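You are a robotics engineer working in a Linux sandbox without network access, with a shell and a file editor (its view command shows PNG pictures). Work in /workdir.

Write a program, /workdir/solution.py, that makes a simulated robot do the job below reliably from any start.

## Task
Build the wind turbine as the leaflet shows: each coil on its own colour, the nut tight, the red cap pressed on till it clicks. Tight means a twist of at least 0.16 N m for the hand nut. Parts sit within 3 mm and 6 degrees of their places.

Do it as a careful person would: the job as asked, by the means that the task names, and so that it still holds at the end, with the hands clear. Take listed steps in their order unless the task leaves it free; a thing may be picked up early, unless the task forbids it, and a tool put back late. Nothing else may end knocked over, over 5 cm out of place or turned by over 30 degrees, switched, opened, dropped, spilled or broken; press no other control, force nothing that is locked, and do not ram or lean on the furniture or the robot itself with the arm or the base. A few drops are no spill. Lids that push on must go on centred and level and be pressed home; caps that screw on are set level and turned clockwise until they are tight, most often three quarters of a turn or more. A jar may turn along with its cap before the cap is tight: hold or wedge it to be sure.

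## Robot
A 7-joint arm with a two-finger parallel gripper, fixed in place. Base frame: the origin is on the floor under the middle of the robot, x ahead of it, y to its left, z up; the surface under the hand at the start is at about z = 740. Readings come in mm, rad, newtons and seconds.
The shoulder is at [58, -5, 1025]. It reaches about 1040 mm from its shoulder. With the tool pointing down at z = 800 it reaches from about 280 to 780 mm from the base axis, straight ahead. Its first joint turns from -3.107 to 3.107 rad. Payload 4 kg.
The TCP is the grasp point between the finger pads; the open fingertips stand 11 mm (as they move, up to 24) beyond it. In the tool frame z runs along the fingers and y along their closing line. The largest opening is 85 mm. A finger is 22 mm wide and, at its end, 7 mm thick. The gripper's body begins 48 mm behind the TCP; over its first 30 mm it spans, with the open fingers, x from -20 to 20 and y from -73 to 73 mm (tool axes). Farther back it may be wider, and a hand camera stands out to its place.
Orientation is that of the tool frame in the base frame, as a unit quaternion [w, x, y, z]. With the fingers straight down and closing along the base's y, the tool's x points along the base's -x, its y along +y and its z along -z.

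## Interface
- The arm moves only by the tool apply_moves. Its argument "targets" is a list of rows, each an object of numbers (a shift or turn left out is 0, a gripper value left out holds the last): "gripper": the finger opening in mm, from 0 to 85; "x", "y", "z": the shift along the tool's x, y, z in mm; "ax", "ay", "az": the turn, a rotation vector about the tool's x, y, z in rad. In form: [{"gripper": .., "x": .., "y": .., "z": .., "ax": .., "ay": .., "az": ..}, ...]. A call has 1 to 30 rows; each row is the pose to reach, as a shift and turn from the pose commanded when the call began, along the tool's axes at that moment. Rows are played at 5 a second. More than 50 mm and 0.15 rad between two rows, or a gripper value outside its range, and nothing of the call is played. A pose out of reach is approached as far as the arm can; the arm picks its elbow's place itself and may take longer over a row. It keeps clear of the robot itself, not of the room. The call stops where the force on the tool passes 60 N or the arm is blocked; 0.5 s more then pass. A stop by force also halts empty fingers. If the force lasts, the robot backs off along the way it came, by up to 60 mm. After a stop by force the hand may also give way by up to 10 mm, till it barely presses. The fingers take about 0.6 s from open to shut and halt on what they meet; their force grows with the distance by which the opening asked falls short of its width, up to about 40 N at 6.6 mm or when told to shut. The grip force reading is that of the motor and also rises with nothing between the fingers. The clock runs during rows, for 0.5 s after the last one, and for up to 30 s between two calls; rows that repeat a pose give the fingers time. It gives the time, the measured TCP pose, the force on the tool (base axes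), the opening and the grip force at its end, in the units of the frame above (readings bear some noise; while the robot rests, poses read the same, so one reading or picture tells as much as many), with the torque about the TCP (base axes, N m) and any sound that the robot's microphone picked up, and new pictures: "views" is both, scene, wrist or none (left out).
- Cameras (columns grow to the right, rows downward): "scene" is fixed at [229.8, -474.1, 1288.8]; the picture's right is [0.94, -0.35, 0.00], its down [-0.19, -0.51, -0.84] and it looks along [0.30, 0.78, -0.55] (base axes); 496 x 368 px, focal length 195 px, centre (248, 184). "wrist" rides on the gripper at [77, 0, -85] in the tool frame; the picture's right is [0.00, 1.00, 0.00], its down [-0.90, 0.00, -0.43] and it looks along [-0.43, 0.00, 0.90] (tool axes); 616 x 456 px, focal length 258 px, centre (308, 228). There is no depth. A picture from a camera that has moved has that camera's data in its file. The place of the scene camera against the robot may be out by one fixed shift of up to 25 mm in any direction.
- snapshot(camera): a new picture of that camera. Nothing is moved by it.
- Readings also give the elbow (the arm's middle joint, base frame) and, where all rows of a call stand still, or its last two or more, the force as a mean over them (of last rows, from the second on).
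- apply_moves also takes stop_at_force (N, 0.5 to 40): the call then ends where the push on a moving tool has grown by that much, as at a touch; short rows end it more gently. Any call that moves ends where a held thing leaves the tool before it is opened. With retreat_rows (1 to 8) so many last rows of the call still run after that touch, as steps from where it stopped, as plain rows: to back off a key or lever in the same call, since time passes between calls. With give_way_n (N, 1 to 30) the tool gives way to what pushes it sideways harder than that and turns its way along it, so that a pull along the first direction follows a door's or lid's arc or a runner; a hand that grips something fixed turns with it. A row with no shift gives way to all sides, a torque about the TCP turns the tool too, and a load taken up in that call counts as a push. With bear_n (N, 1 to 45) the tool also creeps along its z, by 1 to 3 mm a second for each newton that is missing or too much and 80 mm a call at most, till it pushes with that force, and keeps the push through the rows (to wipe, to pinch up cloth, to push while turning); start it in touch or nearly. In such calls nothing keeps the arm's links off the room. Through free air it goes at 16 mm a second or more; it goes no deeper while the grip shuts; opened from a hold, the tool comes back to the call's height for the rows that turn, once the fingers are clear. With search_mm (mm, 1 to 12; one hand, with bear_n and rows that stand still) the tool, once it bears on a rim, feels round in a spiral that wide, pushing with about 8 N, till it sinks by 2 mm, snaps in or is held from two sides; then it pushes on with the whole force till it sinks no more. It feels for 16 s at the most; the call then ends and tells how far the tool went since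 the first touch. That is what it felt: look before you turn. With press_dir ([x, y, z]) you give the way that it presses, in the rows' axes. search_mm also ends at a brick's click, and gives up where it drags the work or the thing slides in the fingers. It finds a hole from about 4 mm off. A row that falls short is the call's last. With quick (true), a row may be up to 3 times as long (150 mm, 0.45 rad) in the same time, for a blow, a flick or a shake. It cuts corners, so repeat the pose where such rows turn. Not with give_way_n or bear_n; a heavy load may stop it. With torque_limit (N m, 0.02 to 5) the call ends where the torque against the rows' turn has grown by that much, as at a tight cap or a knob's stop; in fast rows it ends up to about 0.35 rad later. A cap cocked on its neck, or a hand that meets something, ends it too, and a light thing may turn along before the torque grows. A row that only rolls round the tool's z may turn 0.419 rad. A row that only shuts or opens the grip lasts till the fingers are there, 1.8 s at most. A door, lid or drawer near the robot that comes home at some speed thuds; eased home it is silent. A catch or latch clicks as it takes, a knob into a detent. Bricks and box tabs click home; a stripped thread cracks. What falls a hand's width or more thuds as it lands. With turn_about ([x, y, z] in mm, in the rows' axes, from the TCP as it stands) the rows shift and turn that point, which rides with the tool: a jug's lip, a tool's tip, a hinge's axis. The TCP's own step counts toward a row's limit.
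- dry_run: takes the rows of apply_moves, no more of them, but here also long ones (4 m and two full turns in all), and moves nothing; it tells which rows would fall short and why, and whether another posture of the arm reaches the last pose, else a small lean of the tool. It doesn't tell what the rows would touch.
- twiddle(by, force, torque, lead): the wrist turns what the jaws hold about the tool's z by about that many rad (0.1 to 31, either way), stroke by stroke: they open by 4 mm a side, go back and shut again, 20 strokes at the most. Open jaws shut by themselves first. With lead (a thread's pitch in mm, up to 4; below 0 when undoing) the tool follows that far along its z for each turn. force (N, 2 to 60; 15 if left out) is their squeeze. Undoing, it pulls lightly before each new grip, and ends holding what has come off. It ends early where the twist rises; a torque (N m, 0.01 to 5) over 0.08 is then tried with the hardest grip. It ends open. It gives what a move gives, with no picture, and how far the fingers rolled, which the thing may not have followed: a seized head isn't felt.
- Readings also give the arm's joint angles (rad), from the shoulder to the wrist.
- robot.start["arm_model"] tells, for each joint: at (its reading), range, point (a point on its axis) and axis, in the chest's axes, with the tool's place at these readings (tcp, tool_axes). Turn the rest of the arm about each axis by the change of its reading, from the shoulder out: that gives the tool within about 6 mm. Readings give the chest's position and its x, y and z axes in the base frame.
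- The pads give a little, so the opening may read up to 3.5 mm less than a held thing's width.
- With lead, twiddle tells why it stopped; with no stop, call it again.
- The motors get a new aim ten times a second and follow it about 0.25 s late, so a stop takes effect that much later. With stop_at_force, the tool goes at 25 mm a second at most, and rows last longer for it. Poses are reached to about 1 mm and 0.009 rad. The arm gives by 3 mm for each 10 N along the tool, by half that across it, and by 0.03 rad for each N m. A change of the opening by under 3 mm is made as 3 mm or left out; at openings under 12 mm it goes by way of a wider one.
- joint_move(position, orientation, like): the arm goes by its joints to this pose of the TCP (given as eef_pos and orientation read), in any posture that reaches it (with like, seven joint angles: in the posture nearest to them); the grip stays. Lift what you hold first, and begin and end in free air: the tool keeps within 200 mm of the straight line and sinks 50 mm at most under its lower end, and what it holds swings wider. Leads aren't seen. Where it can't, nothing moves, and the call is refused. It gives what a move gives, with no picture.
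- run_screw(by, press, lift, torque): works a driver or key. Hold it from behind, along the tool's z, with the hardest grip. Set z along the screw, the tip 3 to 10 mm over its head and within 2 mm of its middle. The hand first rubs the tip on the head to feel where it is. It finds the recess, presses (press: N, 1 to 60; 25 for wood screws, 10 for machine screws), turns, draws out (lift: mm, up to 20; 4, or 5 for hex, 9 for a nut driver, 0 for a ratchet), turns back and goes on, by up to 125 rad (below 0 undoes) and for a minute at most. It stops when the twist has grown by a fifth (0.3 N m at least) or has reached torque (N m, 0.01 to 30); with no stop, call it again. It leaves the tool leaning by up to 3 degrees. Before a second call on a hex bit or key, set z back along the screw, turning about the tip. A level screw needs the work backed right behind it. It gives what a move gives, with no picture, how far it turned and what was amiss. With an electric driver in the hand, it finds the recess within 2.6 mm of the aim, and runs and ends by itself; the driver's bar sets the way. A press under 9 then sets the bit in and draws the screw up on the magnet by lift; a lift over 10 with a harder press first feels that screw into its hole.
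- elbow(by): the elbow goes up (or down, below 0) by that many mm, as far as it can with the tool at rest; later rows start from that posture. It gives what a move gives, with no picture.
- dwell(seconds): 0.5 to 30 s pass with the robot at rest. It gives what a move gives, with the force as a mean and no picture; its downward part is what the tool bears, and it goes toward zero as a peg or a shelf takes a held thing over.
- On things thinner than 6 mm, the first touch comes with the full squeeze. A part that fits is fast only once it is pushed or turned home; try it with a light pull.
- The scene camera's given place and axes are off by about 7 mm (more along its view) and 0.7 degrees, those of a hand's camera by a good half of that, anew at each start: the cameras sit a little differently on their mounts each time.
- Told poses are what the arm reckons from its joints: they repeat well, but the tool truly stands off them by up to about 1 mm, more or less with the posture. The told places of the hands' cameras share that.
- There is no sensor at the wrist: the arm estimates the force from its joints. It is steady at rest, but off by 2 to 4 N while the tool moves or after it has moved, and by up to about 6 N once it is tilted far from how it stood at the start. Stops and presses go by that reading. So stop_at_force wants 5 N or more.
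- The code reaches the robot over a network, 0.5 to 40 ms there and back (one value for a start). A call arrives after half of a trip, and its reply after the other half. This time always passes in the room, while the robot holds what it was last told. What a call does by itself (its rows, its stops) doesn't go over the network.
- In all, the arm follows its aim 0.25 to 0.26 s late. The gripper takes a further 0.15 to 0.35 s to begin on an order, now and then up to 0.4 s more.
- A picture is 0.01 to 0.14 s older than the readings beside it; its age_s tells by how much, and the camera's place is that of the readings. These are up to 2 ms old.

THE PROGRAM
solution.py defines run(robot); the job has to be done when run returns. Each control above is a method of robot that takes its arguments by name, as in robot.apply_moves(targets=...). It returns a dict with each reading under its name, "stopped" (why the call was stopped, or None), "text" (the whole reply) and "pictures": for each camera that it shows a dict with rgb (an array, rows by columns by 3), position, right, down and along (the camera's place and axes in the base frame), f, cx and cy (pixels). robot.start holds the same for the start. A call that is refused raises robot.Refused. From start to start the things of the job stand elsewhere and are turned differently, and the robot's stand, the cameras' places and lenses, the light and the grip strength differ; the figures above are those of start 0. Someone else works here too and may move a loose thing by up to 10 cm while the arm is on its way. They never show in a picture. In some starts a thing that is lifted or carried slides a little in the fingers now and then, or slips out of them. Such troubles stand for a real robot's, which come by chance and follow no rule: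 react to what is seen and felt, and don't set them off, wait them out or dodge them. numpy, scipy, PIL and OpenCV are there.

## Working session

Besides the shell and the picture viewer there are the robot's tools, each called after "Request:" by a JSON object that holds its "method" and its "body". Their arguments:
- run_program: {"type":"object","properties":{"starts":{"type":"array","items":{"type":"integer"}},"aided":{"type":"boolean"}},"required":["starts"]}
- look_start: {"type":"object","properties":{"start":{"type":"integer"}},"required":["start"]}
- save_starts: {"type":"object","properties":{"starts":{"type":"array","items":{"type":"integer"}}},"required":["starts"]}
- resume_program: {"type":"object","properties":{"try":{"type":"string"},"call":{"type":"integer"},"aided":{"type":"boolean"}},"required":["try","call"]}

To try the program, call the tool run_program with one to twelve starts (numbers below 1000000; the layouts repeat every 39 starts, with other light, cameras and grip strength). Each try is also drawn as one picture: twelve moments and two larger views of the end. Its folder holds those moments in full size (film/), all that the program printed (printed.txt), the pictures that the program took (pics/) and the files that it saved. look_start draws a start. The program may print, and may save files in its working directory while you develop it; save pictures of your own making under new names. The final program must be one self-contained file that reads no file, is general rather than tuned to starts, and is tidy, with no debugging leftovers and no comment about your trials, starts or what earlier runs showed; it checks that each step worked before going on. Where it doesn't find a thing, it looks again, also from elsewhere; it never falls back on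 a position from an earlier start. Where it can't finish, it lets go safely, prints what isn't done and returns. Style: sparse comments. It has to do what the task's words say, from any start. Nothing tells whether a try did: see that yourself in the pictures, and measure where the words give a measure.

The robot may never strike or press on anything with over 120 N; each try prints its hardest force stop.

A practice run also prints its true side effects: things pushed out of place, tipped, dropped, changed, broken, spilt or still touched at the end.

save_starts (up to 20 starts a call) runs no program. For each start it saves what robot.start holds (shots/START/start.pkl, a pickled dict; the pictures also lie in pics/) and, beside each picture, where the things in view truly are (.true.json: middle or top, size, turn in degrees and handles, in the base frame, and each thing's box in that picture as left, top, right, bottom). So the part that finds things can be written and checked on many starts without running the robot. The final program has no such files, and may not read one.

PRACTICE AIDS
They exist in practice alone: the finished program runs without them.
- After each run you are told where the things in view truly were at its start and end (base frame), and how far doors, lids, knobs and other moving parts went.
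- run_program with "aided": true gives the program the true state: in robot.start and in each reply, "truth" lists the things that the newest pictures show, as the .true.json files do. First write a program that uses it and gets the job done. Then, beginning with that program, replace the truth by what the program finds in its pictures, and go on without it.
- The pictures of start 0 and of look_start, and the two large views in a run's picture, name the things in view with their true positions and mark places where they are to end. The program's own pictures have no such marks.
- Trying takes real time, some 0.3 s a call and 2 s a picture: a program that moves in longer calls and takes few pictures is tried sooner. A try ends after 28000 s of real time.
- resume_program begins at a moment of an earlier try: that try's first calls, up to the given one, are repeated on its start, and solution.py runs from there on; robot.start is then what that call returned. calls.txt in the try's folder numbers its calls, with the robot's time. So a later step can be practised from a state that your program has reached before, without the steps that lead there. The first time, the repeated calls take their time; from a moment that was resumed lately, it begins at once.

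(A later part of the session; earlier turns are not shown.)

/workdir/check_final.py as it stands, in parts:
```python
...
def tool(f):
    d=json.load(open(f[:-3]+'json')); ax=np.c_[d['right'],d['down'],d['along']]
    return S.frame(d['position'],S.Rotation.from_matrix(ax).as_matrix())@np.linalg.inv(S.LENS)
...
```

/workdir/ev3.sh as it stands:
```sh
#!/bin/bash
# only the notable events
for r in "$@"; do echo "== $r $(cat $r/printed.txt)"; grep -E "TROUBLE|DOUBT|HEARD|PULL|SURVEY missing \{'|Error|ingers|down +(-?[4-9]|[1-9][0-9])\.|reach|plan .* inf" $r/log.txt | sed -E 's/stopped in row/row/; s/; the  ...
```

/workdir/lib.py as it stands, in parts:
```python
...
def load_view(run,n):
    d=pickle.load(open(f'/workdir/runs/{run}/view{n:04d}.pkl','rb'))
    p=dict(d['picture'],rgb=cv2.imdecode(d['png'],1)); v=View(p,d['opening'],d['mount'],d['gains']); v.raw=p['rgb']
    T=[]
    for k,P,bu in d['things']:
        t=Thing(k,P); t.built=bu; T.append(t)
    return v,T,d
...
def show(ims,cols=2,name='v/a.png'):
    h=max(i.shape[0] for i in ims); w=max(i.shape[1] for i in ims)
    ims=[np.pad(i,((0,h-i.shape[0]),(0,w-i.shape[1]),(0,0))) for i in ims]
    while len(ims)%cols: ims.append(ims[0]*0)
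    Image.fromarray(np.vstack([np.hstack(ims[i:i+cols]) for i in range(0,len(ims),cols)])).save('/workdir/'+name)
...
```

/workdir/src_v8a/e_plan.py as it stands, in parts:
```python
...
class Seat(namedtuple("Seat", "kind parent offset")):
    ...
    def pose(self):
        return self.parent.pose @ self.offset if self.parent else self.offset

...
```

Request:
{"method": "run_program", "body": {"starts": [1014,1015,1016,1017,1019,1021,1023,1024,1025,1026,1027,1028], "aided": true}}

```text
start 1014: the program ran to its end; ended at 4038 s after 1492 calls; force stops 0; side effects: wind scoop2 on the floor; picture: runs/048_start1014/film.png
truly, at the start (base frame, mm): turbine base middle [647.0, 150.0, 864.0], turned -90.0 degrees; red coil middle [494.0, 191.0, 748.0], turned 74.0 degrees; yellow coil middle [488.0, 40.0, 748.0], turned 64.0 degrees; blue coil middle [521.0, 354.0, 748.0], turned -26.0 degrees; red coil middle [417.0, 327.0, 748.0], turned -100.0 degrees; yellow coil middle [508.0, 114.0, 748.0], turned -76.0 degrees; blue coil middle [549.0, 424.0, 748.0], turned 11.0 degrees; ball bearing middle [429.0, 102.0, 746.0], turned -163.0 degrees; magnet disc middle [685.0, 368.0, 753.0], turned -92.0 degrees; wind scoop middle [413.0, 28.0, 775.0], turned -102.0 degrees; wind scoop middle [483.0, -151.0, 775.0], turned -83.0 degrees; wind scoop middle [396.0, -229.0, 775.0], turned 82.0 degrees; wind scoop middle [411.0, -59.0, 775.0], turned -10.0 degrees; wind scoop middle [605.0, -281.0, 775.0], turned 173.0 degrees; wind scoop middle [506.0, -246.0, 775.0], turned 24.0 degrees; pegged disc middle [668.0, -76.0, 751.0], turned -43.0 degrees
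truly, at the end (base frame, mm): turbine base middle [647.0, 150.0, 864.0], turned -90.0 degrees; magnet disc middle [640.0, 150.0, 793.0], turned -90.0 degrees; wind scoop middle [603.0, 116.0, 888.0], turned -150.0 degrees; wind scoop middle [651.0, 102.0, 823.0], turned -90.0 degrees; wind scoop middle [-412.0, -298.0, 17.0], turned 173.0 degrees; wind scoop middle [630.0, 200.0, 888.0], turned 89.0 degrees; pegged disc middle [640.0, 151.0, 859.0], turned 30.0 degrees; cover disc middle [658.0, 625.0, 751.0], turned 162.0 degrees; ball bearing middle [449.0, 257.0, 746.0], turned -20.0 degrees; brass collar middle [399.0, 238.0, 746.0], turned 173.0 degrees; hand nut middle [509.0, -35.0, 747.0], turned -122.0 degrees; rain cap middle [708.0, -311.0, 750.0], turned -107.0 degrees
Not done: stopped, since no scoop was found; not built in: 1 x bearing, 1 x bush, 1 x nut, 1 x cap, 1 x scoop, 1 x cover disc

start 1015: the program ran to its end; ended at 897 s after 433 calls; force stops 0; side effects: none; picture: runs/048_start1015/film.png
truly, at the start (base frame, mm): turbine base middle [597.0, 200.0, 864.0], turned -90.0 degrees; red coil middle [415.0, 298.0, 748.0], turned -70.0 degrees; yellow coil middle [357.0, 360.0, 748.0], turned 93.0 degrees; blue coil middle [375.0, 133.0, 748.0], turned -74.0 degrees; red coil middle [475.0, 424.0, 748.0], turned 99.0 degrees; yellow coil middle [344.0, -93.0, 748.0], turned -83.0 degrees; blue coil middle [725.0, 186.0, 748.0], turned -5.0 degrees; ball bearing middle [422.0, 356.0, 746.0], turned -174.0 degrees; magnet disc middle [622.0, 417.0, 753.0], turned -79.0 degrees; wind scoop middle [375.0, 12.0, 775.0], turned 106.0 degrees; wind scoop middle [598.0, -280.0, 775.0], turned -121.0 degrees; wind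 scoop middle [431.0, -145.0, 775.0], turned -29.0 degrees; wind scoop middle [461.0, 51.0, 775.0], turned -86.0 degrees; wind scoop middle [449.0, 204.0, 775.0], turned 163.0 degrees; wind scoop middle [453.0, -292.0, 775.0], turned -69.0 degrees; pegged disc middle [626.0, -33.0, 751.0], turned 47.0 degrees
truly, at the end (base frame, mm): turbine base middle [597.0, 200.0, 864.0], turned -90.0 degrees; magnet disc middle [590.0, 200.0, 793.0], turned -90.0 degrees; wind scoop middle [554.0, 166.0, 888.0], turned -150.0 degrees; wind scoop middle [580.0, 250.0, 888.0], turned 89.0 degrees; wind scoop middle [542.0, 215.0, 823.0], turned 149.0 degrees; pegged disc middle [591.0, 200.0, 859.0], turned 30.0 degrees; cover disc middle [590.0, 200.0, 924.0], turned 29.0 degrees; ball bearing middle [591.0, 200.0, 942.0], turned -155.0 degrees; hand nut middle [590.0, 200.0, 968.0], turned -47.0 degrees; rain cap middle [590.0, 200.0, 988.0], turned -65.0 degrees
The turbine is built.

start 1016: the program ran to its end; ended at 1188 s after 577 calls; force stops 0; side effects: none; picture: runs/048_start1016/film.png
truly, at the start (base frame, mm): turbine base middle [647.0, 0.0, 864.0], turned -90.0 degrees; red coil middle [421.0, 74.0, 748.0], turned 37.0 degrees; yellow coil middle [547.0, 207.0, 748.0], turned -7.0 degrees; blue coil middle [424.0, -3.0, 748.0], turned 91.0 degrees; red coil middle [439.0, 309.0, 748.0], turned -29.0 degrees; yellow coil middle [450.0, -229.0, 748.0], turned -163.0 degrees; blue coil middle [514.0, 281.0, 748.0], turned -30.0 degrees; ball bearing middle [468.0, 209.0, 746.0], turned -113.0 degrees; magnet disc middle [692.0, 236.0, 753.0], turned -79.0 degrees; wind scoop middle [439.0, -105.0, 775.0], turned -168.0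 degrees; wind scoop middle [434.0, -367.0, 775.0], turned -175.0 degrees; wind scoop middle [616.0, -456.0, 775.0], turned -54.0 degrees; wind scoop middle [511.0, -149.0, 775.0], turned -86.0 degrees; wind scoop middle [515.0, -268.0, 775.0], turned -96.0 degrees; wind scoop middle [462.0, -442.0, 775.0], turned 60.0 degrees; pegged disc middle [672.0, -251.0, 751.0], turned -50.0 degrees
truly, at the end (base frame, mm): turbine base middle [628.0, 56.0, 864.0], turned -89.0 degrees; ball bearing middle [621.0, 56.0, 942.0], turned -62.0 degrees; magnet disc middle [621.0, 56.0, 793.0], turned -88.0 degrees; wind scoop middle [586.0, 21.0, 888.0], turned -148.0 degrees; wind scoop middle [634.0, 8.0, 823.0], turned -89.0 degrees; wind scoop middle [573.0, 69.0, 823.0], turned 152.0 degrees; pegged disc middle [621.0, 56.0, 859.0], turned 152.0 degrees; cover disc middle [621.0, 56.0, 924.0], turned -88.0 degrees; hand nut middle [621.0, 56.0, 968.0], turned -44.0 degrees; rain cap middle [621.0, 56.0, 988.0], turned -95.0 degrees
The turbine is built.

start 1017: the program ran to its end; ended at 1105 s after 508 calls; force stops 0; side effects: none; picture: runs/048_start1017/film.png
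truly, at the start (base frame, mm): turbine base middle [597.0, 150.0, 864.0], turned -90.0 degrees; red coil middle [365.0, 389.0, 748.0], turned 159.0 degrees; yellow coil middle [381.0, 308.0, 748.0], turned -52.0 degrees; blue coil middle [461.0, 226.0, 748.0], turned -79.0 degrees; red coil middle [431.0, 406.0, 748.0], turned -162.0 degrees; yellow coil middle [441.0, 105.0, 748.0], turned 20.0 degrees; blue coil middle [459.0, 302.0, 748.0], turned -79.0 degrees; ball bearing middle [348.0, 118.0, 746.0], turned 131.0 degrees; magnet disc middle [605.0, 360.0, 753.0], turned -73.0 degrees; wind scoop middle [375.0, 10.0, 775.0], turned -43.0 degrees; wind scoop middle [390.0, -92.0, 775.0], turned -78.0 degrees; wind scoop middle [437.0, -227.0, 775.0], turned 171.0 degrees; wind scoop middle [455.0, 24.0, 775.0], turned -105.0 degrees; wind scoop middle [459.0, -130.0, 775.0], turned -92.0 degrees; wind scoop middle [547.0, -262.0, 775.0], turned -162.0 degrees; pegged disc middle [609.0, -93.0, 751.0], turned -34.0 degrees
truly, at the end (base frame, mm): turbine base middle [597.0, 150.0, 864.0], turned -90.0 degrees; magnet disc middle [590.0, 150.0, 793.0], turned -91.0 degrees; wind scoop middle [639.0, 135.0, 888.0], turned -31.0 degrees; wind scoop middle [543.0, 166.0, 823.0], turned 150.0 degrees; wind scoop middle [553.0, 117.0, 888.0], turned -151.0 degrees; wind scoop middle [601.0, 102.0, 823.0], turned -91.0 degrees; pegged disc middle [591.0, 150.0, 859.0], turned 29.0 degrees; cover disc middle [590.0, 151.0, 924.0], turned 29.0 degrees; ball bearing middle [590.0, 151.0, 942.0], turned -30.0 degrees; brass collar middle [590.0, 150.0, 954.0], turned 153.0 degrees; hand nut middle [590.0, 150.0, 968.0], turned 78.0 degrees; rain cap middle [590.0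, 150.0, 988.0], turned 3.0 degrees
The turbine is built.

start 1019: the program ran to its end; ended at 1199 s after 563 calls; force stops 0; side effects: none; picture: runs/048_start1019/film.png
truly, at the start (base frame, mm): turbine base middle [672.0, 172.0, 864.0], turned -85.0 degrees; red coil middle [509.0, 471.0, 748.0], turned -141.0 degrees; yellow coil middle [513.0, 203.0, 748.0], turned -139.0 degrees; blue coil middle [437.0, 187.0, 748.0], turned 85.0 degrees; red coil middle [520.0, 321.0, 748.0], turned 124.0 degrees; yellow coil middle [423.0, 103.0, 748.0], turned -122.0 degrees; blue coil middle [532.0, 392.0, 748.0], turned 173.0 degrees; ball bearing middle [429.0, 293.0, 746.0], turned -8.0 degrees; magnet disc middle [693.0, 412.0, 753.0], turned 177.0 degrees; wind scoop middle [449.0, 19.0, 775.0], turned -82.0 degrees; wind scoop middle [429.0, -105.0, 775.0], turned 159.0 degrees; wind scoop middle [591.0, -131.0, 775.0], turned -124.0 degrees; wind scoop middle [522.0, -32.0, 775.0], turned -121.0 degrees; wind scoop middle [600.0, -253.0, 775.0], turned -48.0 degrees; wind scoop middle [853.0, -214.0, 775.0], turned 141.0 degrees; pegged disc middle [729.0, -48.0, 751.0], turned 176.0 degrees
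truly, at the end (base frame, mm): turbine base middle [672.0, 172.0, 864.0], turned -85.0 degrees; magnet disc middle [664.0, 171.0, 793.0], turned 155.0 degrees; wind scoop middle [632.0, 134.0, 888.0], turned -145.0 degrees; wind scoop middle [616.0, 182.0, 823.0], turned 155.0 degrees; wind scoop middle [680.0, 123.0, 823.0], turned -85.0 degrees; wind scoop middle [715.0, 160.0, 888.0], turned -25.0 degrees; pegged disc middle [665.0, 171.0, 859.0], turned 155.0 degrees; cover disc middle [665.0, 172.0, 924.0], turned -85.0 degrees; rain cap middle [665.0, 171.0, 988.0], turned -129.0 degrees
The turbine is built.

start 1021: the program ran to its end; ended at 909 s after 454 calls; force stops 0; side effects: none; picture: runs/048_start1021/film.png
truly, at the start (base frame, mm): turbine base middle [597.0, 100.0, 864.0], turned -90.0 degrees; red coil middle [420.0, 88.0, 748.0], turned 49.0 degrees; yellow coil middle [422.0, -126.0, 748.0], turned 9.0 degrees; blue coil middle [419.0, 410.0, 748.0], turned -140.0 degrees; red coil middle [402.0, 208.0, 748.0], turned -27.0 degrees; yellow coil middle [352.0, 79.0, 748.0], turned 10.0 degrees; blue coil middle [389.0, 273.0, 748.0], turned 170.0 degrees; ball bearing middle [365.0, 337.0, 746.0], turned -2.0 degrees; magnet disc middle [619.0, 318.0, 753.0], turned -68.0 degrees; wind scoop middle [380.0, -62.0, 775.0], turned 5.0 degrees; wind scoop middle [387.0, -218.0, 775.0], turned 30.0 degrees; wind scoop middle [762.0, -329.0, 775.0], turned -74.0 degrees; wind scoop middle [461.0, -49.0, 775.0], turned -86.0 degrees; wind scoop middle [408.0, -337.0, 775.0], turned 146.0 degrees; wind scoop middle [584.0, -369.0, 775.0], turned 71.0 degrees; pegged disc middle [610.0, -110.0, 751.0], turned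 -50.0 degrees
truly, at the end (base frame, mm): turbine base middle [597.0, 100.0, 864.0], turned -90.0 degrees; ball bearing middle [590.0, 100.0, 942.0], turned -78.0 degrees; magnet disc middle [590.0, 99.0, 793.0], turned -90.0 degrees; wind scoop middle [639.0, 84.0, 888.0], turned -31.0 degrees; wind scoop middle [601.0, 51.0, 823.0], turned -90.0 degrees; wind scoop middle [553.0, 65.0, 888.0], turned -150.0 degrees; wind scoop middle [542.0, 114.0, 823.0], turned 150.0 degrees; pegged disc middle [590.0, 99.0, 859.0], turned 150.0 degrees; cover disc middle [590.0, 100.0, 924.0], turned -90.0 degrees; brass collar middle [590.0, 99.0, 954.0], turned -75.0 degrees; hand nut middle [590.0, 100.0, 968.0], turned -67.0 degrees; rain cap middle [590.0, 100.0, 988.0], turned -79.0 degrees
The turbine is built.

start 1023: the program ran to its end; ended at 956 s after 474 calls; force stops 0; side effects: none; picture: runs/048_start1023/film.png
truly, at the start (base frame, mm): turbine base middle [647.0, 0.0, 864.0], turned -90.0 degrees; red coil middle [429.0, 165.0, 748.0], turned 80.0 degrees; yellow coil middle [497.0, -81.0, 748.0], turned 176.0 degrees; blue coil middle [430.0, -11.0, 748.0], turned -81.0 degrees; red coil middle [467.0, 95.0, 748.0], turned -22.0 degrees; yellow coil middle [454.0, -304.0, 748.0], turned 9.0 degrees; blue coil middle [497.0, 172.0, 748.0], turned -57.0 degrees; magnet disc middle [659.0, 235.0, 753.0], turned -72.0 degrees; wind scoop middle [413.0, -114.0, 775.0], turned -81.0 degrees; wind scoop middle [623.0, -439.0, 775.0], turned -147.0 degrees; wind scoop middle [456.0, -401.0, 775.0], turned -98.0 degrees; wind scoop middle [424.0, -212.0, 775.0], turned 58.0 degrees; wind scoop middle [494.0, -232.0, 775.0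], turned -94.0 degrees; wind scoop middle [550.0, -398.0, 775.0], turned 88.0 degrees; pegged disc middle [660.0, -225.0, 751.0], turned -30.0 degrees; cover disc middle [674.0, 422.0, 751.0], turned -87.0 degrees
truly, at the end (base frame, mm): turbine base middle [647.0, 0.0, 864.0], turned -90.0 degrees; magnet disc middle [641.0, 0.0, 793.0], turned -91.0 degrees; wind scoop middle [604.0, -33.0, 888.0], turned -151.0 degrees; wind scoop middle [652.0, -49.0, 823.0], turned -91.0 degrees; wind scoop middle [593.0, 15.0, 823.0], turned 150.0 degrees; pegged disc middle [641.0, 0.0, 859.0], turned 29.0 degrees; cover disc middle [640.0, 1.0, 924.0], turned -91.0 degrees; ball bearing middle [640.0, 1.0, 942.0], turned 4.0 degrees; hand nut middle [640.0, 0.0, 968.0], turned 51.0 degrees; rain cap middle [640.0, 0.0, 988.0], turned -131.0 degrees
The turbine is built.

start 1024: the program ran to its end; ended at 853 s after 413 calls; force stops 0; side effects: none; picture: runs/048_start1024/film.png
truly, at the start (base frame, mm): turbine base middle [547.0, 150.0, 864.0], turned -90.0 degrees; red coil middle [398.0, 531.0, 748.0], turned -107.0 degrees; yellow coil middle [382.0, 299.0, 748.0], turned -82.0 degrees; blue coil middle [354.0, 371.0, 748.0], turned -81.0 degrees; red coil middle [317.0, 230.0, 748.0], turned -61.0 degrees; yellow coil middle [366.0, 123.0, 748.0], turned -77.0 degrees; blue coil middle [296.0, 310.0, 748.0], turned -135.0 degrees; ball bearing middle [415.0, -7.0, 746.0], turned -10.0 degrees; magnet disc middle [569.0, 371.0, 753.0], turned -60.0 degrees; wind scoop middle [327.0, 11.0, 775.0], turned 143.0 degrees; wind scoop middle [318.0, -170.0, 775.0], turned -176.0 degrees; wind scoop middle [408.0, -309.0, 775.0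], turned 98.0 degrees; wind scoop middle [329.0, -98.0, 775.0], turned 47.0 degrees; wind scoop middle [408.0, -77.0, 775.0], turned -92.0 degrees; wind scoop middle [415.0, -191.0, 775.0], turned -94.0 degrees; pegged disc middle [568.0, -95.0, 751.0], turned -33.0 degrees
truly, at the end (base frame, mm): turbine base middle [547.0, 150.0, 864.0], turned -90.0 degrees; ball bearing middle [540.0, 150.0, 942.0], turned -61.0 degrees; magnet disc middle [540.0, 150.0, 793.0], turned -90.0 degrees; wind scoop middle [588.0, 135.0, 888.0], turned -31.0 degrees; wind scoop middle [503.0, 117.0, 888.0], turned -151.0 degrees; wind scoop middle [551.0, 101.0, 823.0], turned -90.0 degrees; pegged disc middle [540.0, 151.0, 859.0], turned 29.0 degrees; cover disc middle [540.0, 151.0, 924.0], turned 29.0 degrees; hand nut middle [540.0, 150.0, 968.0], turned -11.0 degrees; rain cap middle [540.0, 150.0, 988.0], turned -144.0 degrees
The turbine is built.

start 1025: the program ran to its end; ended at 878 s after 431 calls; force stops 0; side effects: none; picture: runs/048_start1025/film.png
truly, at the start (base frame, mm): turbine base middle [547.0, 100.0, 864.0], turned -90.0 degrees; red coil middle [310.0, 386.0, 748.0], turned -179.0 degrees; yellow coil middle [331.0, 215.0, 748.0], turned -47.0 degrees; blue coil middle [449.0, 280.0, 748.0], turned 52.0 degrees; red coil middle [359.0, 135.0, 748.0], turned -5.0 degrees; yellow coil middle [396.0, 47.0, 748.0], turned 28.0 degrees; blue coil middle [348.0, 294.0, 748.0], turned -9.0 degrees; ball bearing middle [389.0, 366.0, 746.0], turned -140.0 degrees; magnet disc middle [581.0, 301.0, 753.0], turned -89.0 degrees; wind scoop middle [317.0, 55.0, 775.0], turned 7.0 degrees; wind scoop middle [322.0, -311.0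, 775.0], turned -75.0 degrees; wind scoop middle [322.0, -197.0, 775.0], turned 173.0 degrees; wind scoop middle [353.0, -77.0, 775.0], turned 81.0 degrees; wind scoop middle [500.0, -327.0, 775.0], turned -128.0 degrees; wind scoop middle [411.0, -280.0, 775.0], turned -160.0 degrees; pegged disc middle [502.0, -140.0, 751.0], turned 87.0 degrees
truly, at the end (base frame, mm): turbine base middle [547.0, 100.0, 864.0], turned -90.0 degrees; ball bearing middle [540.0, 100.0, 942.0], turned 161.0 degrees; magnet disc middle [540.0, 101.0, 793.0], turned 30.0 degrees; wind scoop middle [492.0, 115.0, 823.0], turned 150.0 degrees; wind scoop middle [504.0, 66.0, 888.0], turned -151.0 degrees; wind scoop middle [530.0, 150.0, 888.0], turned 89.0 degrees; wind scoop middle [577.0, 135.0, 823.0], turned 30.0 degrees; pegged disc middle [540.0, 100.0, 859.0], turned 149.0 degrees; cover disc middle [541.0, 100.0, 924.0], turned 150.0 degrees; brass collar middle [540.0, 100.0, 954.0], turned 132.0 degrees; hand nut middle [540.0, 100.0, 968.0], turned 74.0 degrees; rain cap middle [540.0, 100.0, 988.0], turned 32.0 degrees
The turbine is built.

start 1026: the program ran to its end; ended at 1243 s after 577 calls; force stops 0; side effects: none; picture: runs/048_start1026/film.png
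truly, at the start (base frame, mm): turbine base middle [597.0, 100.0, 864.0], turned -90.0 degrees; red coil middle [449.0, 251.0, 748.0], turned -42.0 degrees; yellow coil middle [437.0, 176.0, 748.0], turned -57.0 degrees; blue coil middle [402.0, -30.0, 748.0], turned -177.0 degrees; red coil middle [384.0, 310.0, 748.0], turned 110.0 degrees; yellow coil middle [386.0, 102.0, 748.0], turned -153.0 degrees; blue coil middle [362.0, 444.0, 748.0], turned -1.0 degrees; ball bearing middle [442.0, 379.0, 746.0], turned 120.0 degrees; magnet disc middle [633.0, 310.0, 753.0], turned -75.0 degrees; wind scoop middle [409.0, -367.0, 775.0], turned 146.0 degrees; wind scoop middle [367.0, -134.0, 775.0], turned -3.0 degrees; wind scoop middle [578.0, -284.0, 775.0], turned -139.0 degrees; wind scoop middle [464.0, -48.0, 775.0], turned -81.0 degrees; wind scoop middle [459.0, -200.0, 775.0], turned -89.0 degrees; wind scoop middle [378.0, -214.0, 775.0], turned 5.0 degrees; pegged disc middle [641.0, -114.0, 751.0], turned -45.0 degrees
truly, at the end (base frame, mm): turbine base middle [597.0, 100.0, 864.0], turned -90.0 degrees; ball bearing middle [590.0, 100.0, 942.0], turned 71.0 degrees; magnet disc middle [591.0, 100.0, 793.0], turned -90.0 degrees; wind scoop middle [543.0, 115.0, 823.0], turned 151.0 degrees; wind scoop middle [553.0, 67.0, 888.0], turned -150.0 degrees; wind scoop middle [627.0, 134.0, 823.0], turned 30.0 degrees; wind scoop middle [579.0, 150.0, 888.0], turned 89.0 degrees; pegged disc middle [590.0, 101.0, 859.0], turned 149.0 degrees; cover disc middle [590.0, 100.0, 924.0], turned 29.0 degrees; brass collar middle [590.0, 100.0, 954.0], turned 178.0 degrees; hand nut middle [590.0, 100.0, 968.0], turned 104.0 degrees; rain cap middle [590.0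, 100.0, 988.0], turned 27.0 degrees
The turbine is built.

start 1027: the program ran to its end; ended at 1316 s after 597 calls; force stops 0; side effects: none; picture: runs/048_start1027/film.png
truly, at the start (base frame, mm): turbine base middle [647.0, 150.0, 864.0], turned -90.0 degrees; red coil middle [509.0, 356.0, 748.0], turned 176.0 degrees; yellow coil middle [470.0, 446.0, 748.0], turned -3.0 degrees; blue coil middle [432.0, 221.0, 748.0], turned 1.0 degrees; red coil middle [446.0, 332.0, 748.0], turned 78.0 degrees; yellow coil middle [429.0, 116.0, 748.0], turned -90.0 degrees; blue coil middle [409.0, 405.0, 748.0], turned -77.0 degrees; magnet disc middle [657.0, 362.0, 753.0], turned -69.0 degrees; wind scoop middle [439.0, 16.0, 775.0], turned -91.0 degrees; wind scoop middle [678.0, -284.0, 775.0], turned 16.0 degrees; wind scoop middle [443.0, -199.0, 775.0], turned -131.0 degrees; wind scoop middle [499.0, 18.0, 775.0], turned -80.0 degrees; wind scoop middle [498.0, -93.0, 775.0], turned -109.0 degrees; wind scoop middle [521.0, -198.0, 775.0], turned -84.0 degrees; pegged disc middle [660.0, -60.0, 751.0], turned -50.0 degrees; cover disc middle [522.0, 616.0, 751.0], turned 4.0 degrees
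truly, at the end (base frame, mm): turbine base middle [647.0, 150.0, 864.0], turned -90.0 degrees; ball bearing middle [640.0, 150.0, 942.0], turned 151.0 degrees; magnet disc middle [641.0, 149.0, 793.0], turned -91.0 degrees; wind scoop middle [689.0, 134.0, 888.0], turned -31.0 degrees; wind scoop middle [593.0, 165.0, 823.0], turned 149.0 degrees; wind scoop middle [604.0, 116.0, 888.0], turned -150.0 degrees; wind scoop middle [652.0, 100.0, 823.0], turned -91.0 degrees; pegged disc middle [640.0, 150.0, 859.0], turned 150.0 degrees; cover disc middle [640.0, 150.0, 924.0], turned -90.0 degrees; brass collar middle [640.0, 149.0, 954.0], turned 176.0 degrees; hand nut middle [640.0, 150.0, 968.0], turned -4.0 degrees; rain cap middle [640.0, 150.0, 988.0], turned -84.0 degrees
The turbine is built.

start 1028: the program ran to its end; ended at 989 s after 482 calls; force stops 0; side effects: none; picture: runs/048_start1028/film.png
truly, at the start (base frame, mm): turbine base middle [647.0, 100.0, 864.0], turned -90.0 degrees; red coil middle [486.0, 393.0, 748.0], turned 105.0 degrees; yellow coil middle [453.0, 181.0, 748.0], turned -139.0 degrees; blue coil middle [464.0, 107.0, 748.0], turned -96.0 degrees; red coil middle [447.0, 249.0, 748.0], turned -122.0 degrees; yellow coil middle [445.0, 54.0, 748.0], turned -90.0 degrees; blue coil middle [513.0, 329.0, 748.0], turned -87.0 degrees; ball bearing middle [427.0, 341.0, 746.0], turned -161.0 degrees; magnet disc middle [652.0, 326.0, 753.0], turned -80.0 degrees; wind scoop middle [421.0, -55.0, 775.0], turned -15.0 degrees; wind scoop middle [614.0, -305.0, 775.0], turned -61.0 degrees; wind scoop middle [423.0, -269.0, 775.0], turned 139.0 degrees; wind scoop middle [509.0, -14.0, 775.0],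 turned -81.0 degrees; wind scoop middle [445.0, -135.0, 775.0], turned -100.0 degrees; wind scoop middle [523.0, -253.0, 775.0], turned -12.0 degrees; pegged disc middle [663.0, -105.0, 751.0], turned -8.0 degrees
truly, at the end (base frame, mm): turbine base middle [647.0, 100.0, 864.0], turned -90.0 degrees; magnet disc middle [640.0, 100.0, 793.0], turned -90.0 degrees; wind scoop middle [651.0, 51.0, 823.0], turned -90.0 degrees; wind scoop middle [603.0, 67.0, 888.0], turned -151.0 degrees; wind scoop middle [592.0, 115.0, 823.0], turned 150.0 degrees; wind scoop middle [688.0, 85.0, 888.0], turned -31.0 degrees; pegged disc middle [640.0, 101.0, 859.0], turned 30.0 degrees; cover disc middle [640.0, 100.0, 924.0], turned 29.0 degrees
The turbine is built.
```

```bash
cd /workdir; ./ev3.sh runs/048* | cut -c1-520; grep -n -B22 -A8 -m1 "TROUBLE.*\(left the tool\|did not come up\)" runs/048_start1014/log.txt | cut -c1-200 | tail -32
```

```text
== runs/048_start1014 Not done: stopped, since no scoop was found; not built in: 1 x bearing, 1 x bush, 1 x nut, 1 x cap, 1 x scoop, 1 x cover disc
[64] !the yellow coil did not come up  [122] !row 7: the held thing left the tool [157] SURVEY missing {'blue coil': 1} [361] HEARD thud [361] !row 5: the held thing left the tool [382] SURVEY missing {'scoop': 1} [400] HEARD thud [400] !the scoop did not come up  [401] HEARD thud [425] SURVEY missing {'scoop': 1} [478] !no scoop was found  [512] SURVEY missing {'scoop': 1} [552] !no scoop was found  [572] SURVEY missing {'scoop': 1} [627] !no scoop was found  [651] SURVEY missing {'scoop': 1} [697] !no scoop was f
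== runs/048_start1015 The turbine is built.
[348] plan nut 0 inf None [376]    down 26.3 [384]    down 8.6 [411] ingers rolled: 0.209 tight [428] HEARD snap 
== runs/048_start1016 The turbine is built.
[22] !the pictures of the base do not agree  [162] !the bearing did not come up  [407] HEARD thud [407] !row 5: the held thing left the tool [427] SURVEY missing {'bush': 1} [470] plan nut 0 inf None [499]    down 8.26 [523] ingers rolled: 3.997 [526] ingers rolled: 0.035 tight [529] plan cap 0 inf None [558]    down 9.85 [571] HEARD snap 
== runs/048_start1017 The turbine is built.
[113] !row 3: the held thing left the tool [205] DOUBT magnet disc  [205] !something has been moved  [451]    down 8.59 [478] ingers rolled: 0.017 tight [501] HEARD snap 
== runs/048_start1019 The turbine is built.
[175] DOUBT scoop  [175] !something has been moved  [317] plan scoop 0 inf None [367]    down 6.18 [379] !the bearing did not come up  [448] !the bush did not come up  [506]    down 7.87 [533] ingers rolled: 0.035 tight [556] HEARD snap 
== runs/048_start1021 The turbine is built.
[166]    down 23.46 [278] plan scoop 0 inf None [373]    down 27.4 [381]    down 7.77 [423] ingers rolled: 0.192 tight [448] HEARD snap 
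== runs/048_start1023 The turbine is built.
[344] plan nut 0 inf None [373]    down 9.43 [423] ingers rolled: 2.077 tight [426] plan cap 0 inf None [455]    down 9.52 [468] HEARD snap 
== runs/048_start1024 The turbine is built.
[351]    down 26.55 [356]    down 8.78 [383] ingers rolled: 0.017 tight [407] HEARD snap 
== runs/048_start1025 The turbine is built.
[354]    down 27.25 [359]    down 8.78 [395] ingers rolled: 3.997 [398] ingers rolled: 3.997 [401] ingers rolled: 0.017 tight [425] HEARD snap 
== runs/048_start1026 The turbine is built.
[47] HEARD thud [47] !row 3: the held thing left the tool [201] DOUBT magnet disc  [201] !something has been moved  [398] HEARD thud [398] !row 5: the held thing left the tool [492]    down 27.46 [497]    down 8.77 [533] ingers rolled: 0.017 tight [536] plan cap 0 inf None [565]    down 10.16 [572] HEARD snap 
== runs/048_start1027 The turbine is built.
[163] !the magnet disc did not come up  [307] DOUBT scoop  [307] !something has been moved  [398] !row 1: the held thing left the tool [475] !the bush did not come up  [536]    down 8.46 [566] ingers rolled: 0.017 tight [581]    down 9.43 [591] HEARD snap 
== runs/048_start1028 The turbine is built.
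[75] DOUBT blue coil  [75] !something has been moved  [396] plan nut 0 inf None [425]    down 8.77 [452] ingers rolled: 0.017 tight [475] HEARD snap 
63-[46 123s 208r]    taken [0.61, -0.08, 0.16, -0.0, -0.0, -0.0] 0.87 45
64-[47 124s 210r] travel 6 rows to [544.89  15.96 807.12 114.06  -0.  ]
65-[49 127s 212r]    pic [-0.14, -0.2, -0.07, -0.04, 0.06, 0.19] q [ 0.   0.9 -0.4  1.4  0.4  0.9  1.7] F [ 0.5 -0.6 -0.3]
66-[49 127s 212r]    track base [-0.58, 0.14, 0.53, 0.0, 0.0, -0.11] 1.0 78
67-[49 127s 212r]    hold [-0.0, 0.01, 0.06, 0.0, 0.0, -0.0] 0.87 45 35.7 
68-[49 127s 212r] CHECKPOINT over the seat of yellow coil
69-[51 130s 214r]    down -0.48 [ 0.5  0.3 -0.1] [-0.11, 0.21, -0.48, 0.01, 0.05, 0.4]
70-[52 130s 215r]    pic [-0.13, 0.15, 0.03, -0.04, 0.06, 0.27] q [ 0.1  0.9 -0.4  1.5  0.4  0.9  1.7] F [ 0.5  0.2 -0.1]
71-[52 130s 215r]    hold [-0.0, -0.01, 0.05, -0.0, -0.0, 0.0] 0.87 45 35.7 
72-[55 134s 217r]    pic [0.3, 0.0, -0.06, -0.02, 0.07, -0.13] q [ 0.1  0.8 -0.4  1.4  0.3  1.   1.7] F [ 0.   0.7 -0.1]
73-[55 134s 218r]    placed yellow coil [0.3, 0.16, -0.25, 0.0, 0.0, 0.0] 0.92 55
74-[55 134s 218r] CHECKPOINT before yellow coil
75-[55 134s 220r] plan yellow coil 0 12.7 [18, 18]
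76-[55 134s 224r] travel 34 rows to [432.03   5.1  849.25 -35.1   18.  ]
77-[58 143s 228r]    pic [0.47, 0.02, -0.53, 0.19, 0.01, -0.0] q [ 0.1  0.7  0.2  1.6 -0.3  1.2 -0.3] F [ 0.6 -0.1  0.9]
78-[58 143s 228r]    sight yellow coil [0.56, 0.41, 0.0, 0.0, 0.0, 0.0] 0.98 55
79-[60 146s 230r]    pic [-0.09, -0.19, -0.03, 0.16, -0.02, 0.01] q [ 0.1  0.8  0.2  1.6 -0.3  1.1 -0.3] F [-0.1  0.3  0. ]
80-[60 146s 230r]    sight yellow coil [0.07, -0.24, 0.0, 0.0, 0.0, 0.0] 0.95 110
81-[62 150s 232r]    grip 36.0 25.6 [-1.3  0.8  0.4]
82-[63 151s 233r]    pic [0.0, 0.07, -0.15, 0.12, 0.04, 0.02] q [ 0.1  0.8  0.2  1.6 -0.3  1.  -0.3] F [-1.3  0.7  0.4]
83-[63 151s 233r]    taken [0.14, -0.16, 0.09, 0.0, -0.0, 0.0] 0.89 46
84-[64 152s 234r] SHORT stopped in row 4: the held thing left the tool; the commanded pose is now the measured one
85:[64 152s 234r] TROUBLE the yellow coil did not come up 
86-[66 161s 238r] travel 14 rows to [ 495.72  -51.88 1039.78   51.88  -25.  ]
87-[68 165s 240r]    pic [-0.62, -0.06, -0.2, -0.1, 0.04, -0.06] q [-1.   0.3  0.2  1.6 -0.5  1.1  1.4] F [ 1.1 -0.1 -1.2]
88-[68 165s 240r] travel 6 rows to [ 376.88  -35.71 1039.78   35.71  -25.  ]
89-[70 168s 241r]    pic [0.11, 0.1, -0.35, -0.09, 0.05, -0.02] q [-0.8 -0.   0.1  2.  -0.4  0.9  1.1] F [ 1.1 -0.4 -2.2]
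90-[70 168s 241r] travel 8 rows to [ 306.65    3.74 1039.78   -3.74  -25.  ]
91-[72 171s 243r]    pic [-0.21, 0.02, -0.18, -0.07, 0.06, -0.0] q [-0.4 -0.3 -0.4  2.2 -0.2  0.8  0.1] F [ 0.4 -0.5  0. ]
92-[72 171s 243r] travel 9 rows to [ 414.77   42.46 1039.78  -42.46  -25.  ]
93-[74 175s 245r]    pic [-0.4, -0.35, 0.37, -0.08, 0.05, -0.03] q [ 0.   0.3 -1.2  1.8  0.7  1.1 -1.5] F [-0.2 -0.8 -1.3]
```

```bash
cd /workdir && awk -F'[][ ]' '$2>=349 && $2<=402' runs/048_start1014/log.txt | grep -v " pic \|   found" | cut -c1-190; grep -E "^(360|361|362|398|399|400|401) " runs/048_start1014/replies.txt | cut -c1-330; ls runs/048_start1014/view03[5-9]* runs/048_start1014/view040* | tr '\n' ' '; cat lib.py | head -60
```

```text
[349 717s 874r]    hold [-0.02, 0.05, -0.03, 0.0, 0.0, 0.0] 0.72 108 26.1 
[352 721s 881r]    placed pegged disc [0.36, 0.15, -0.03, 0.0, 0.0, -0.16] 0.92 86
[352 721s 881r] CHECKPOINT before scoop
[352 721s 881r] plan scoop 0 7.9 [0, 0]
[352 721s 881r] travel 25 rows to [393.04 -35.19 881.83 117.53  -0.  ]
[354 728s 886r]    sight scoop [-0.16, -0.29, 0.0, 0.0, 0.0, 0.04] 0.98 113
[356 730s 888r]    sight scoop [0.02, 0.01, 0.0, 0.0, 0.0, 0.01] 0.95 204
[358 734s 889r]    grip 6.0 24.3 [0.3 0.7 0.4]
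[359 734s 890r]    taken [0.16, 0.21, 0.18, -0.0, 0.0, -0.98] 0.94 58
[360 736s 893r] travel 26 rows to [588.97  19.89 937.07  69.07   0.  ]
[361 738s 894r] HEARD thud
[361 738s 894r] SHORT stopped in row 5: the held thing left the tool; the commanded pose is now the measured one
[361 738s 894r] TROUBLE stopped in row 5: the held thing left the tool; the commanded pose is now the measured one 
[363 743s 896r] travel 14 rows to [ 428.53  -44.43 1039.78   44.43  -25.  ]
[365 749s 899r] travel 9 rows to [ 310.06   -9.28 1039.78    9.28  -25.  ]
[367 752s 901r] travel 8 rows to [ 365.56   33.17 1039.78  -33.17  -25.  ]
[369 755s 903r] travel 8 rows to [ 544.18   55.78 1039.78  -55.78  -25.  ]
[372 762s 907r] travel 7 rows to [ 692.23   40.55 1039.78  -40.55  -25.  ]
[374 764s 909r] travel 8 rows to [ 562.74   20.82 1039.78  -20.82  -25.  ]
[376 767s 911r] travel 8 rows to [ 528.37   -5.43 1039.78    5.43  -25.  ]
[378 770s 913r] travel 8 rows to [ 605.54  -29.7  1039.78   29.7   -25.  ]
[380 773s 916r]    track pegged disc [0.15, -0.4, -0.02, 0.0, 0.0, -0.16] 0.88 243
[380 773s 916r] travel 14 rows to [ 531.64   16.46 1039.81  -16.46  -22.  ]
[382 777s 918r]    track pegged disc [-0.12, 0.46, 0.05, 0.0, 0.0, -0.11] 1.0 98
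[382 777s 924r] SURVEY missing {'scoop': 1}
[382 777s 924r]    placed scoop [-0.08, -2.85, 0.28, 0.0, 0.0, 0.14] 0.1 247
[382 777s 924r]    placed scoop [1.03, -1.31, 0.12, 0.0, 0.0, 0.09] 0.08 213
[382 777s 924r]    placed scoop [-2.43, 1.16, 0.02, 0.0, 0.0, -1.12] 0.19 193
[382 777s 1089r] SUSPECT scoop [ 393.   -219.    746.08] 90
[382 777s 1089r] travel 16 rows to [377.92 -35.41 851.08 137.08  15.  ]
[384 812s 1105r] travel 10 rows to [412.83 -36.23 851.08  72.9    5.  ]
[386 815s 1107r] travel 11 rows to [367.76 -60.16 916.08  26.83 -25.  ]
[388 819s 1109r] travel 11 rows to [419.67 -31.46 851.08 -71.88   5.  ]
[390 823s 1112r] travel 10 rows to [ 412.83  -36.23  851.08 -132.1    15.  ]
[392 826s 1122r]    stray scoop free 0.89 [ 393.73 -226.86  768.02] 90 -> 0.86 [ 393.77 -226.91  768.43] 90 563
[392 826s 1122r] SUSPECT scoop [ 381.   -264.    774.78] 0
[392 826s 1122r] SUSPECT scoop [396.   -21.   774.78] 0
[392 826s 1122r] SUSPECT scoop [615.72 112.14 859.16] 90
[392 826s 1122r] SUSPECT scoop [609.72 184.14 859.16] 90
[392 826s 1122r] CHECKPOINT before scoop
[392 826s 1122r] plan scoop 108 16.9 [25, -65]
[392 826s 1122r] travel 5 rows to [ 386.94  -35.94  865.59 -153.23   25.  ]
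[394 837s 1127r]    sight scoop [-0.15, 0.12, 0.0, 0.0, -0.0, 0.14] 0.96 113
[396 839s 1129r]    sight scoop [-0.28, 0.04, 0.0, 0.0, 0.0, -0.03] 0.95 231
[398 843s 1131r]    grip 66.9 25.3 [ 0.9 -0.8 -1.6]
[399 844s 1132r]    taken [0.04, -0.07, 0.12, -0.01, 0.0, -0.02] 0.95 103
[400 845s 1133r] HEARD thud
[400 845s 1133r] SHORT stopped in row 4: the held thing left the tool; the commanded pose is now the measured one
[400 845s 1133r] TROUBLE the scoop did not come up 
[401 851s 1136r] HEARD thud
360 apply_moves {'targets': 5} clock: 736.1 | eef_pos: [381.8, -226.2, 882.3] | orientation: [0.001, 0.752, 0.659, -0.001] | ft_force: [0.1, 1.5, -1.8] | wrist_torque: [-0.09, 0.08, -0.09] | grip_width: 6.0 | grip_force: 24.6 | joint angles: [-0.99, 0.468, -0.515, 1.918, 0.307, 0.833, 1.752] | elbow: [157.0, -160.0, 1402.1] | jo
361 apply_moves {'targets': 26} clock: 738.3 | eef_pos: [441.9, -118.7, 974.9] | orientation: [0.068, 0.727, 0.679, -0.077] | ft_force: [-0.1, -0.4, 0.3] | wrist_torque: [0.27, 0.04, -0.22] | grip_width: 0.0 | grip_force: 20.9 | joint angles: [-0.553, 0.33, -0.536, 1.778, 0.415, 1.124, 1.354] | elbow: [170.0, -75.0, 1424.0] | jo
362 apply_moves {'targets': 12, 'stop_at_force': 15} clock: 741.2 | eef_pos: [441.5, -119.3, 1034.9] | orientation: [0.067, 0.727, 0.679, -0.077] | ft_force: [0.2, 0.1, -0.6] | wrist_torque: [0.1, 0.09, -0.18] | grip_width: 0.0 | grip_force: 20.7 | joint angles: [-0.572, 0.269, -0.548, 1.648, 0.358, 1.293, 1.44] | elbow: [148.0,
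398 apply_moves {'targets': 3} clock: 842.9 | eef_pos: [373.5, -226.8, 783.3] | orientation: [0.221, 0.102, 0.965, 0.093] | ft_force: [0.9, -0.8, -1.6] | mean force: [0.84, -0.76, -1.58] | wrist_torque: [0.3, 0.04, -0.17] | grip_width: 66.9 | grip_force: 25.3 | joint angles: [-0.714, 0.656, 0.38, 2.292, -1.482, 0.696, -0.946] | 
399 apply_moves {'targets': 1, 'views': 'wrist'} clock: 843.6 | eef_pos: [373.5, -226.8, 783.3] | orientation: [0.221, 0.102, 0.965, 0.093] | ft_force: [0.8, -0.8, -1.6] | mean force: [0.83, -0.8, -1.62] | wrist_torque: [0.3, 0.04, -0.17] | grip_width: 66.9 | grip_force: 25.6 | joint angles: [-0.714, 0.656, 0.38, 2.292, -1.482, 
400 apply_moves {'targets': 5} clock: 844.9 | eef_pos: [373.4, -227.0, 844.4] | orientation: [0.222, 0.099, 0.966, 0.091] | ft_force: [1.1, -0.3, -0.9] | wrist_torque: [0.19, 0.09, -0.11] | grip_width: 56.7 | grip_force: 0.0 | joint angles: [-0.651, 0.48, 0.454, 2.255, -1.197, 0.735, -1.258] | elbow: [213.1, -124.0, 1397.1] | jo
401 apply_moves {'targets': 30, 'stop_at_force': 15} clock: 851.4 | eef_pos: [373.9, -227.3, 991.0] | orientation: [0.222, 0.099, 0.966, 0.091] | ft_force: [1.6, 0.3, -1.8] | wrist_torque: [0.11, 0.17, -0.16] | grip_width: 58.8 | grip_force: 0.0 | joint angles: [-0.475, 0.152, 0.595, 2.039, -0.688, 0.984, -1.892] | elbow: [117.1
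runs/048_start1014/view0352.pkl runs/048_start1014/view0354.pkl runs/048_start1014/view0356.pkl runs/048_start1014/view0359.pkl runs/048_start1014/view0365.pkl runs/048_start1014/view0367.pkl runs/048_start1014/view0369.pkl runs/048_start1014/view0371.pkl runs/048_start1014/view0374.pkl runs/048_start1014/view0376.pkl runs/048_start1014/view0378.pkl runs/048_start1014/view0380.pkl runs/048_start1014/view0382.pkl runs/048_start1014/view0384.pkl runs/048_start1014/view0386.pkl runs/048_start1014/view0388.pkl runs/048_start1014/view0390.pkl runs/048_start1014/view0392.pkl runs/048_start1014/view0394.pkl runs/048_start1014/view0396.pkl runs/048_start1014/view0399.pkl runs/048_start1014/view0405.pkl runs/048_start1014/view0408.pkl import pickle,sys,time,os,glob
exec(''.join(open(f'/workdir/src/{n}.py').read()+'\n' for n in ('a_geom','b_parts','c_vision','c2_survey','c3_stray','d_arm','e_plan','f_scout','g_build','z_debug')))
def log(*a): print(*a)
class Dummy: pass
def load_state(f):
    b=Builder.__new__(Builder); b.arm=Dummy(); b.held=None; restore(b,pickle.load(open(f,'rb'))); return b
def load_view(run,n):
    d=pickle.load(open(f'/workdir/runs/{run}/view{n:04d}.pkl','rb'))
    p=dict(d['picture'],rgb=cv2.imdecode(d['png'],1)); v=View(p,d['opening'],d['mount'],d['gains']); v.raw=p['rgb']
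    T=[]
    for k,P,bu in d['things']:
        t=Thing(k,P); t.built=bu; T.append(t)
    return v,T,d
def overlay(v,things,others=None,box=None,k=2):
    im=cv2.resize(v.raw,None,fx=k,fy=k,interpolation=cv2.INTER_CUBIC)
    for t in things:
        pts,_,_,_=v.edges(t.shape,t.pose,[o for o in (others or things) if o is not t])
        for u in (v.project(carry(t.pose,pts))+.5)*k-.5: cv2.circle(im,tuple((u*16).astype(int).tolist()),12,(0,255,0),-1,cv2.LINE_AA,4)
    if box: im=im[box[1]*k:box[3]*k,box[0]*k:box[2]*k]
    return im
def show(ims,cols=2,name='v/a.png'):
    h=max(i.shape[0] for i in ims); w=max(i.shape[1] for i in ims)
    ims=[np.pad(i,((0,h-i.shape[0]),(0,w-i.shape[1]),(0,0))) for i in ims]
    while len(ims)%cols: ims.append(ims[0]*0)
    Image.fromarray(np.vstack([np.hstack(ims[i:i+cols]) for i in range(0,len(ims),cols)])).save('/workdir/'+name)
def state_at(run,call):
    import re
    line=[l for l in open(f'/workdir/runs/{run}/replies.txt') if l.startswith(f'{call} ')][0]
    c=float(re.search(r'clock: ([\d.]+)',line)[1]); p=eval(re.search(r'eef_pos: (\[.*?\])',line)[1])
    return load_state('/workdir/states/%.1f_%.0f_%.0f_%.0f.pkl'%(c,*p))
```

```bash
cd /workdir && OMP_NUM_THREADS=1 python3 - <<'P'
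exec(open('lib.py').read())
ims=[]
for n in (386,394,396,399):
    v,T,d=load_view('048_start1014',n); ims.append(v.raw)
    print(n,[ (t['name'],t.get('middle'),t.get('turn')) for t in (d['truth'] or []) if 'scoop' in t['name']][:3] if n==399 else '')
print([t for t in d['truth'] if 'scoop' in t['name']][0])
for t in T:
    if t.kind=='scoop' and not t.built: print(t.pose.round(2))
print(v.tool.round(2))
show(ims)
P
sed -n '/^SCOOP/p;/^FALLEN/p' src/b_parts.py; grep -n "def scoop" -A32 src/b_parts.py
```

```text
386 
394 
396 
399 [('wind scoop', None, None), ('wind scoop', None, None), ('wind scoop', None, None)]
{'name': 'wind scoop', 'centre': [413.0, 28.0, 775.0], 'size': [67.0, 36.0, 70.0], 'yaw': -102.0, 'tilt': 0, 'foot_top_z': [740.0, 810.0]}
[[  0.98   0.19   0.   408.79]
 [ -0.19   0.98   0.   -69.53]
 [  0.     0.     1.   739.78]
 [  0.     0.     0.     1.  ]]
[[ -0.2    0.98   0.   402.09]
 [ -0.98  -0.2    0.    30.07]
 [  0.     0.     1.   739.78]
 [  0.     0.     0.     1.  ]]
[[   0.16    0.03   -0.99  418.01]
 [   0.96    0.22    0.16 -230.6 ]
 [   0.22   -0.97    0.    768.37]
 [   0.      0.      0.      1.  ]]
[[  -0.88    0.16    0.45  372.87]
 [   0.24    0.96    0.13 -226.85]
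 [  -0.41    0.22   -0.88  783.59]
 [   0.      0.      0.      1.  ]]
SCOOP_ARC, SCOOP_HEIGHT = 27.0, 60.0
FALLEN = 20 * DEG
178:def scoop_shape():
179-    """Its x runs from the plain post to the post with the pin; the wall bulges towards y."""
180-    shape = Shape(34, 70, 2 * np.pi, open_side=-7)
181-    for a in np.linspace(12, 168, 32) * DEG:
182-        shape.solid(1.8, 0, SCOOP_HEIGHT, polar(26.85, a))
183-    for z in (0.1, SCOOP_HEIGHT - 0.1):
184-        shape.rim(28.3, z, "teal", 1, count=30, arc=(15, 165), outline=True)
185-        shape.rim(25.4, z, "teal", -1, count=30, arc=(15, 165), outline=True)
186-    heights = np.linspace(4, 56, 12)
187-    shape.flank(28.3, heights, "teal", 1)
188-    for x in (-SCOOP_ARC, SCOOP_ARC):
189-        shape.solid(6.3, 0, SCOOP_HEIGHT, (x, 0))
190-        shape.flank(6.3, heights, "teal", 1, (x, 0))
191-        for z in (0.3, SCOOP_HEIGHT - 0.5):
192-            shape.rim(6.2, z, "teal", 1, (x, 0), 18, outline=True)
193-    shape.solid(3, 0, 70, (SCOOP_ARC, 0))
194-    return shape
195-
196-
197-SHAPES = {"base": base_shape(), "bearing": bearing_shape(), "bush": bush_shape(), "nut": nut_shape(),
198-          "cap": cap_shape(), "scoop": scoop_shape(),
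199-          "magnet disc": disc_shape(8, "light", -1, pegs=0.0),
200-          "pegged disc": disc_shape(5, "light", 1, pegs=60 * DEG, holes=True),
201-          "cover disc": disc_shape(5, "warm", 1, holes=True),
202-          **{colour + " coil": coil_shape(colour) for colour in COLOURS}}
203-KIT = {**dict.fromkeys(SHAPES, 1), "bearing": 2, "scoop": 6, **{colour + " coil": 2 for colour in COLOURS}}
204-
205-
206-class Thing:
207-    def __init__(self, kind, pose):
208-        self.kind, self.shape, self.pose = kind, SHAPES[kind], pose
209-        self.built = False
210-
```

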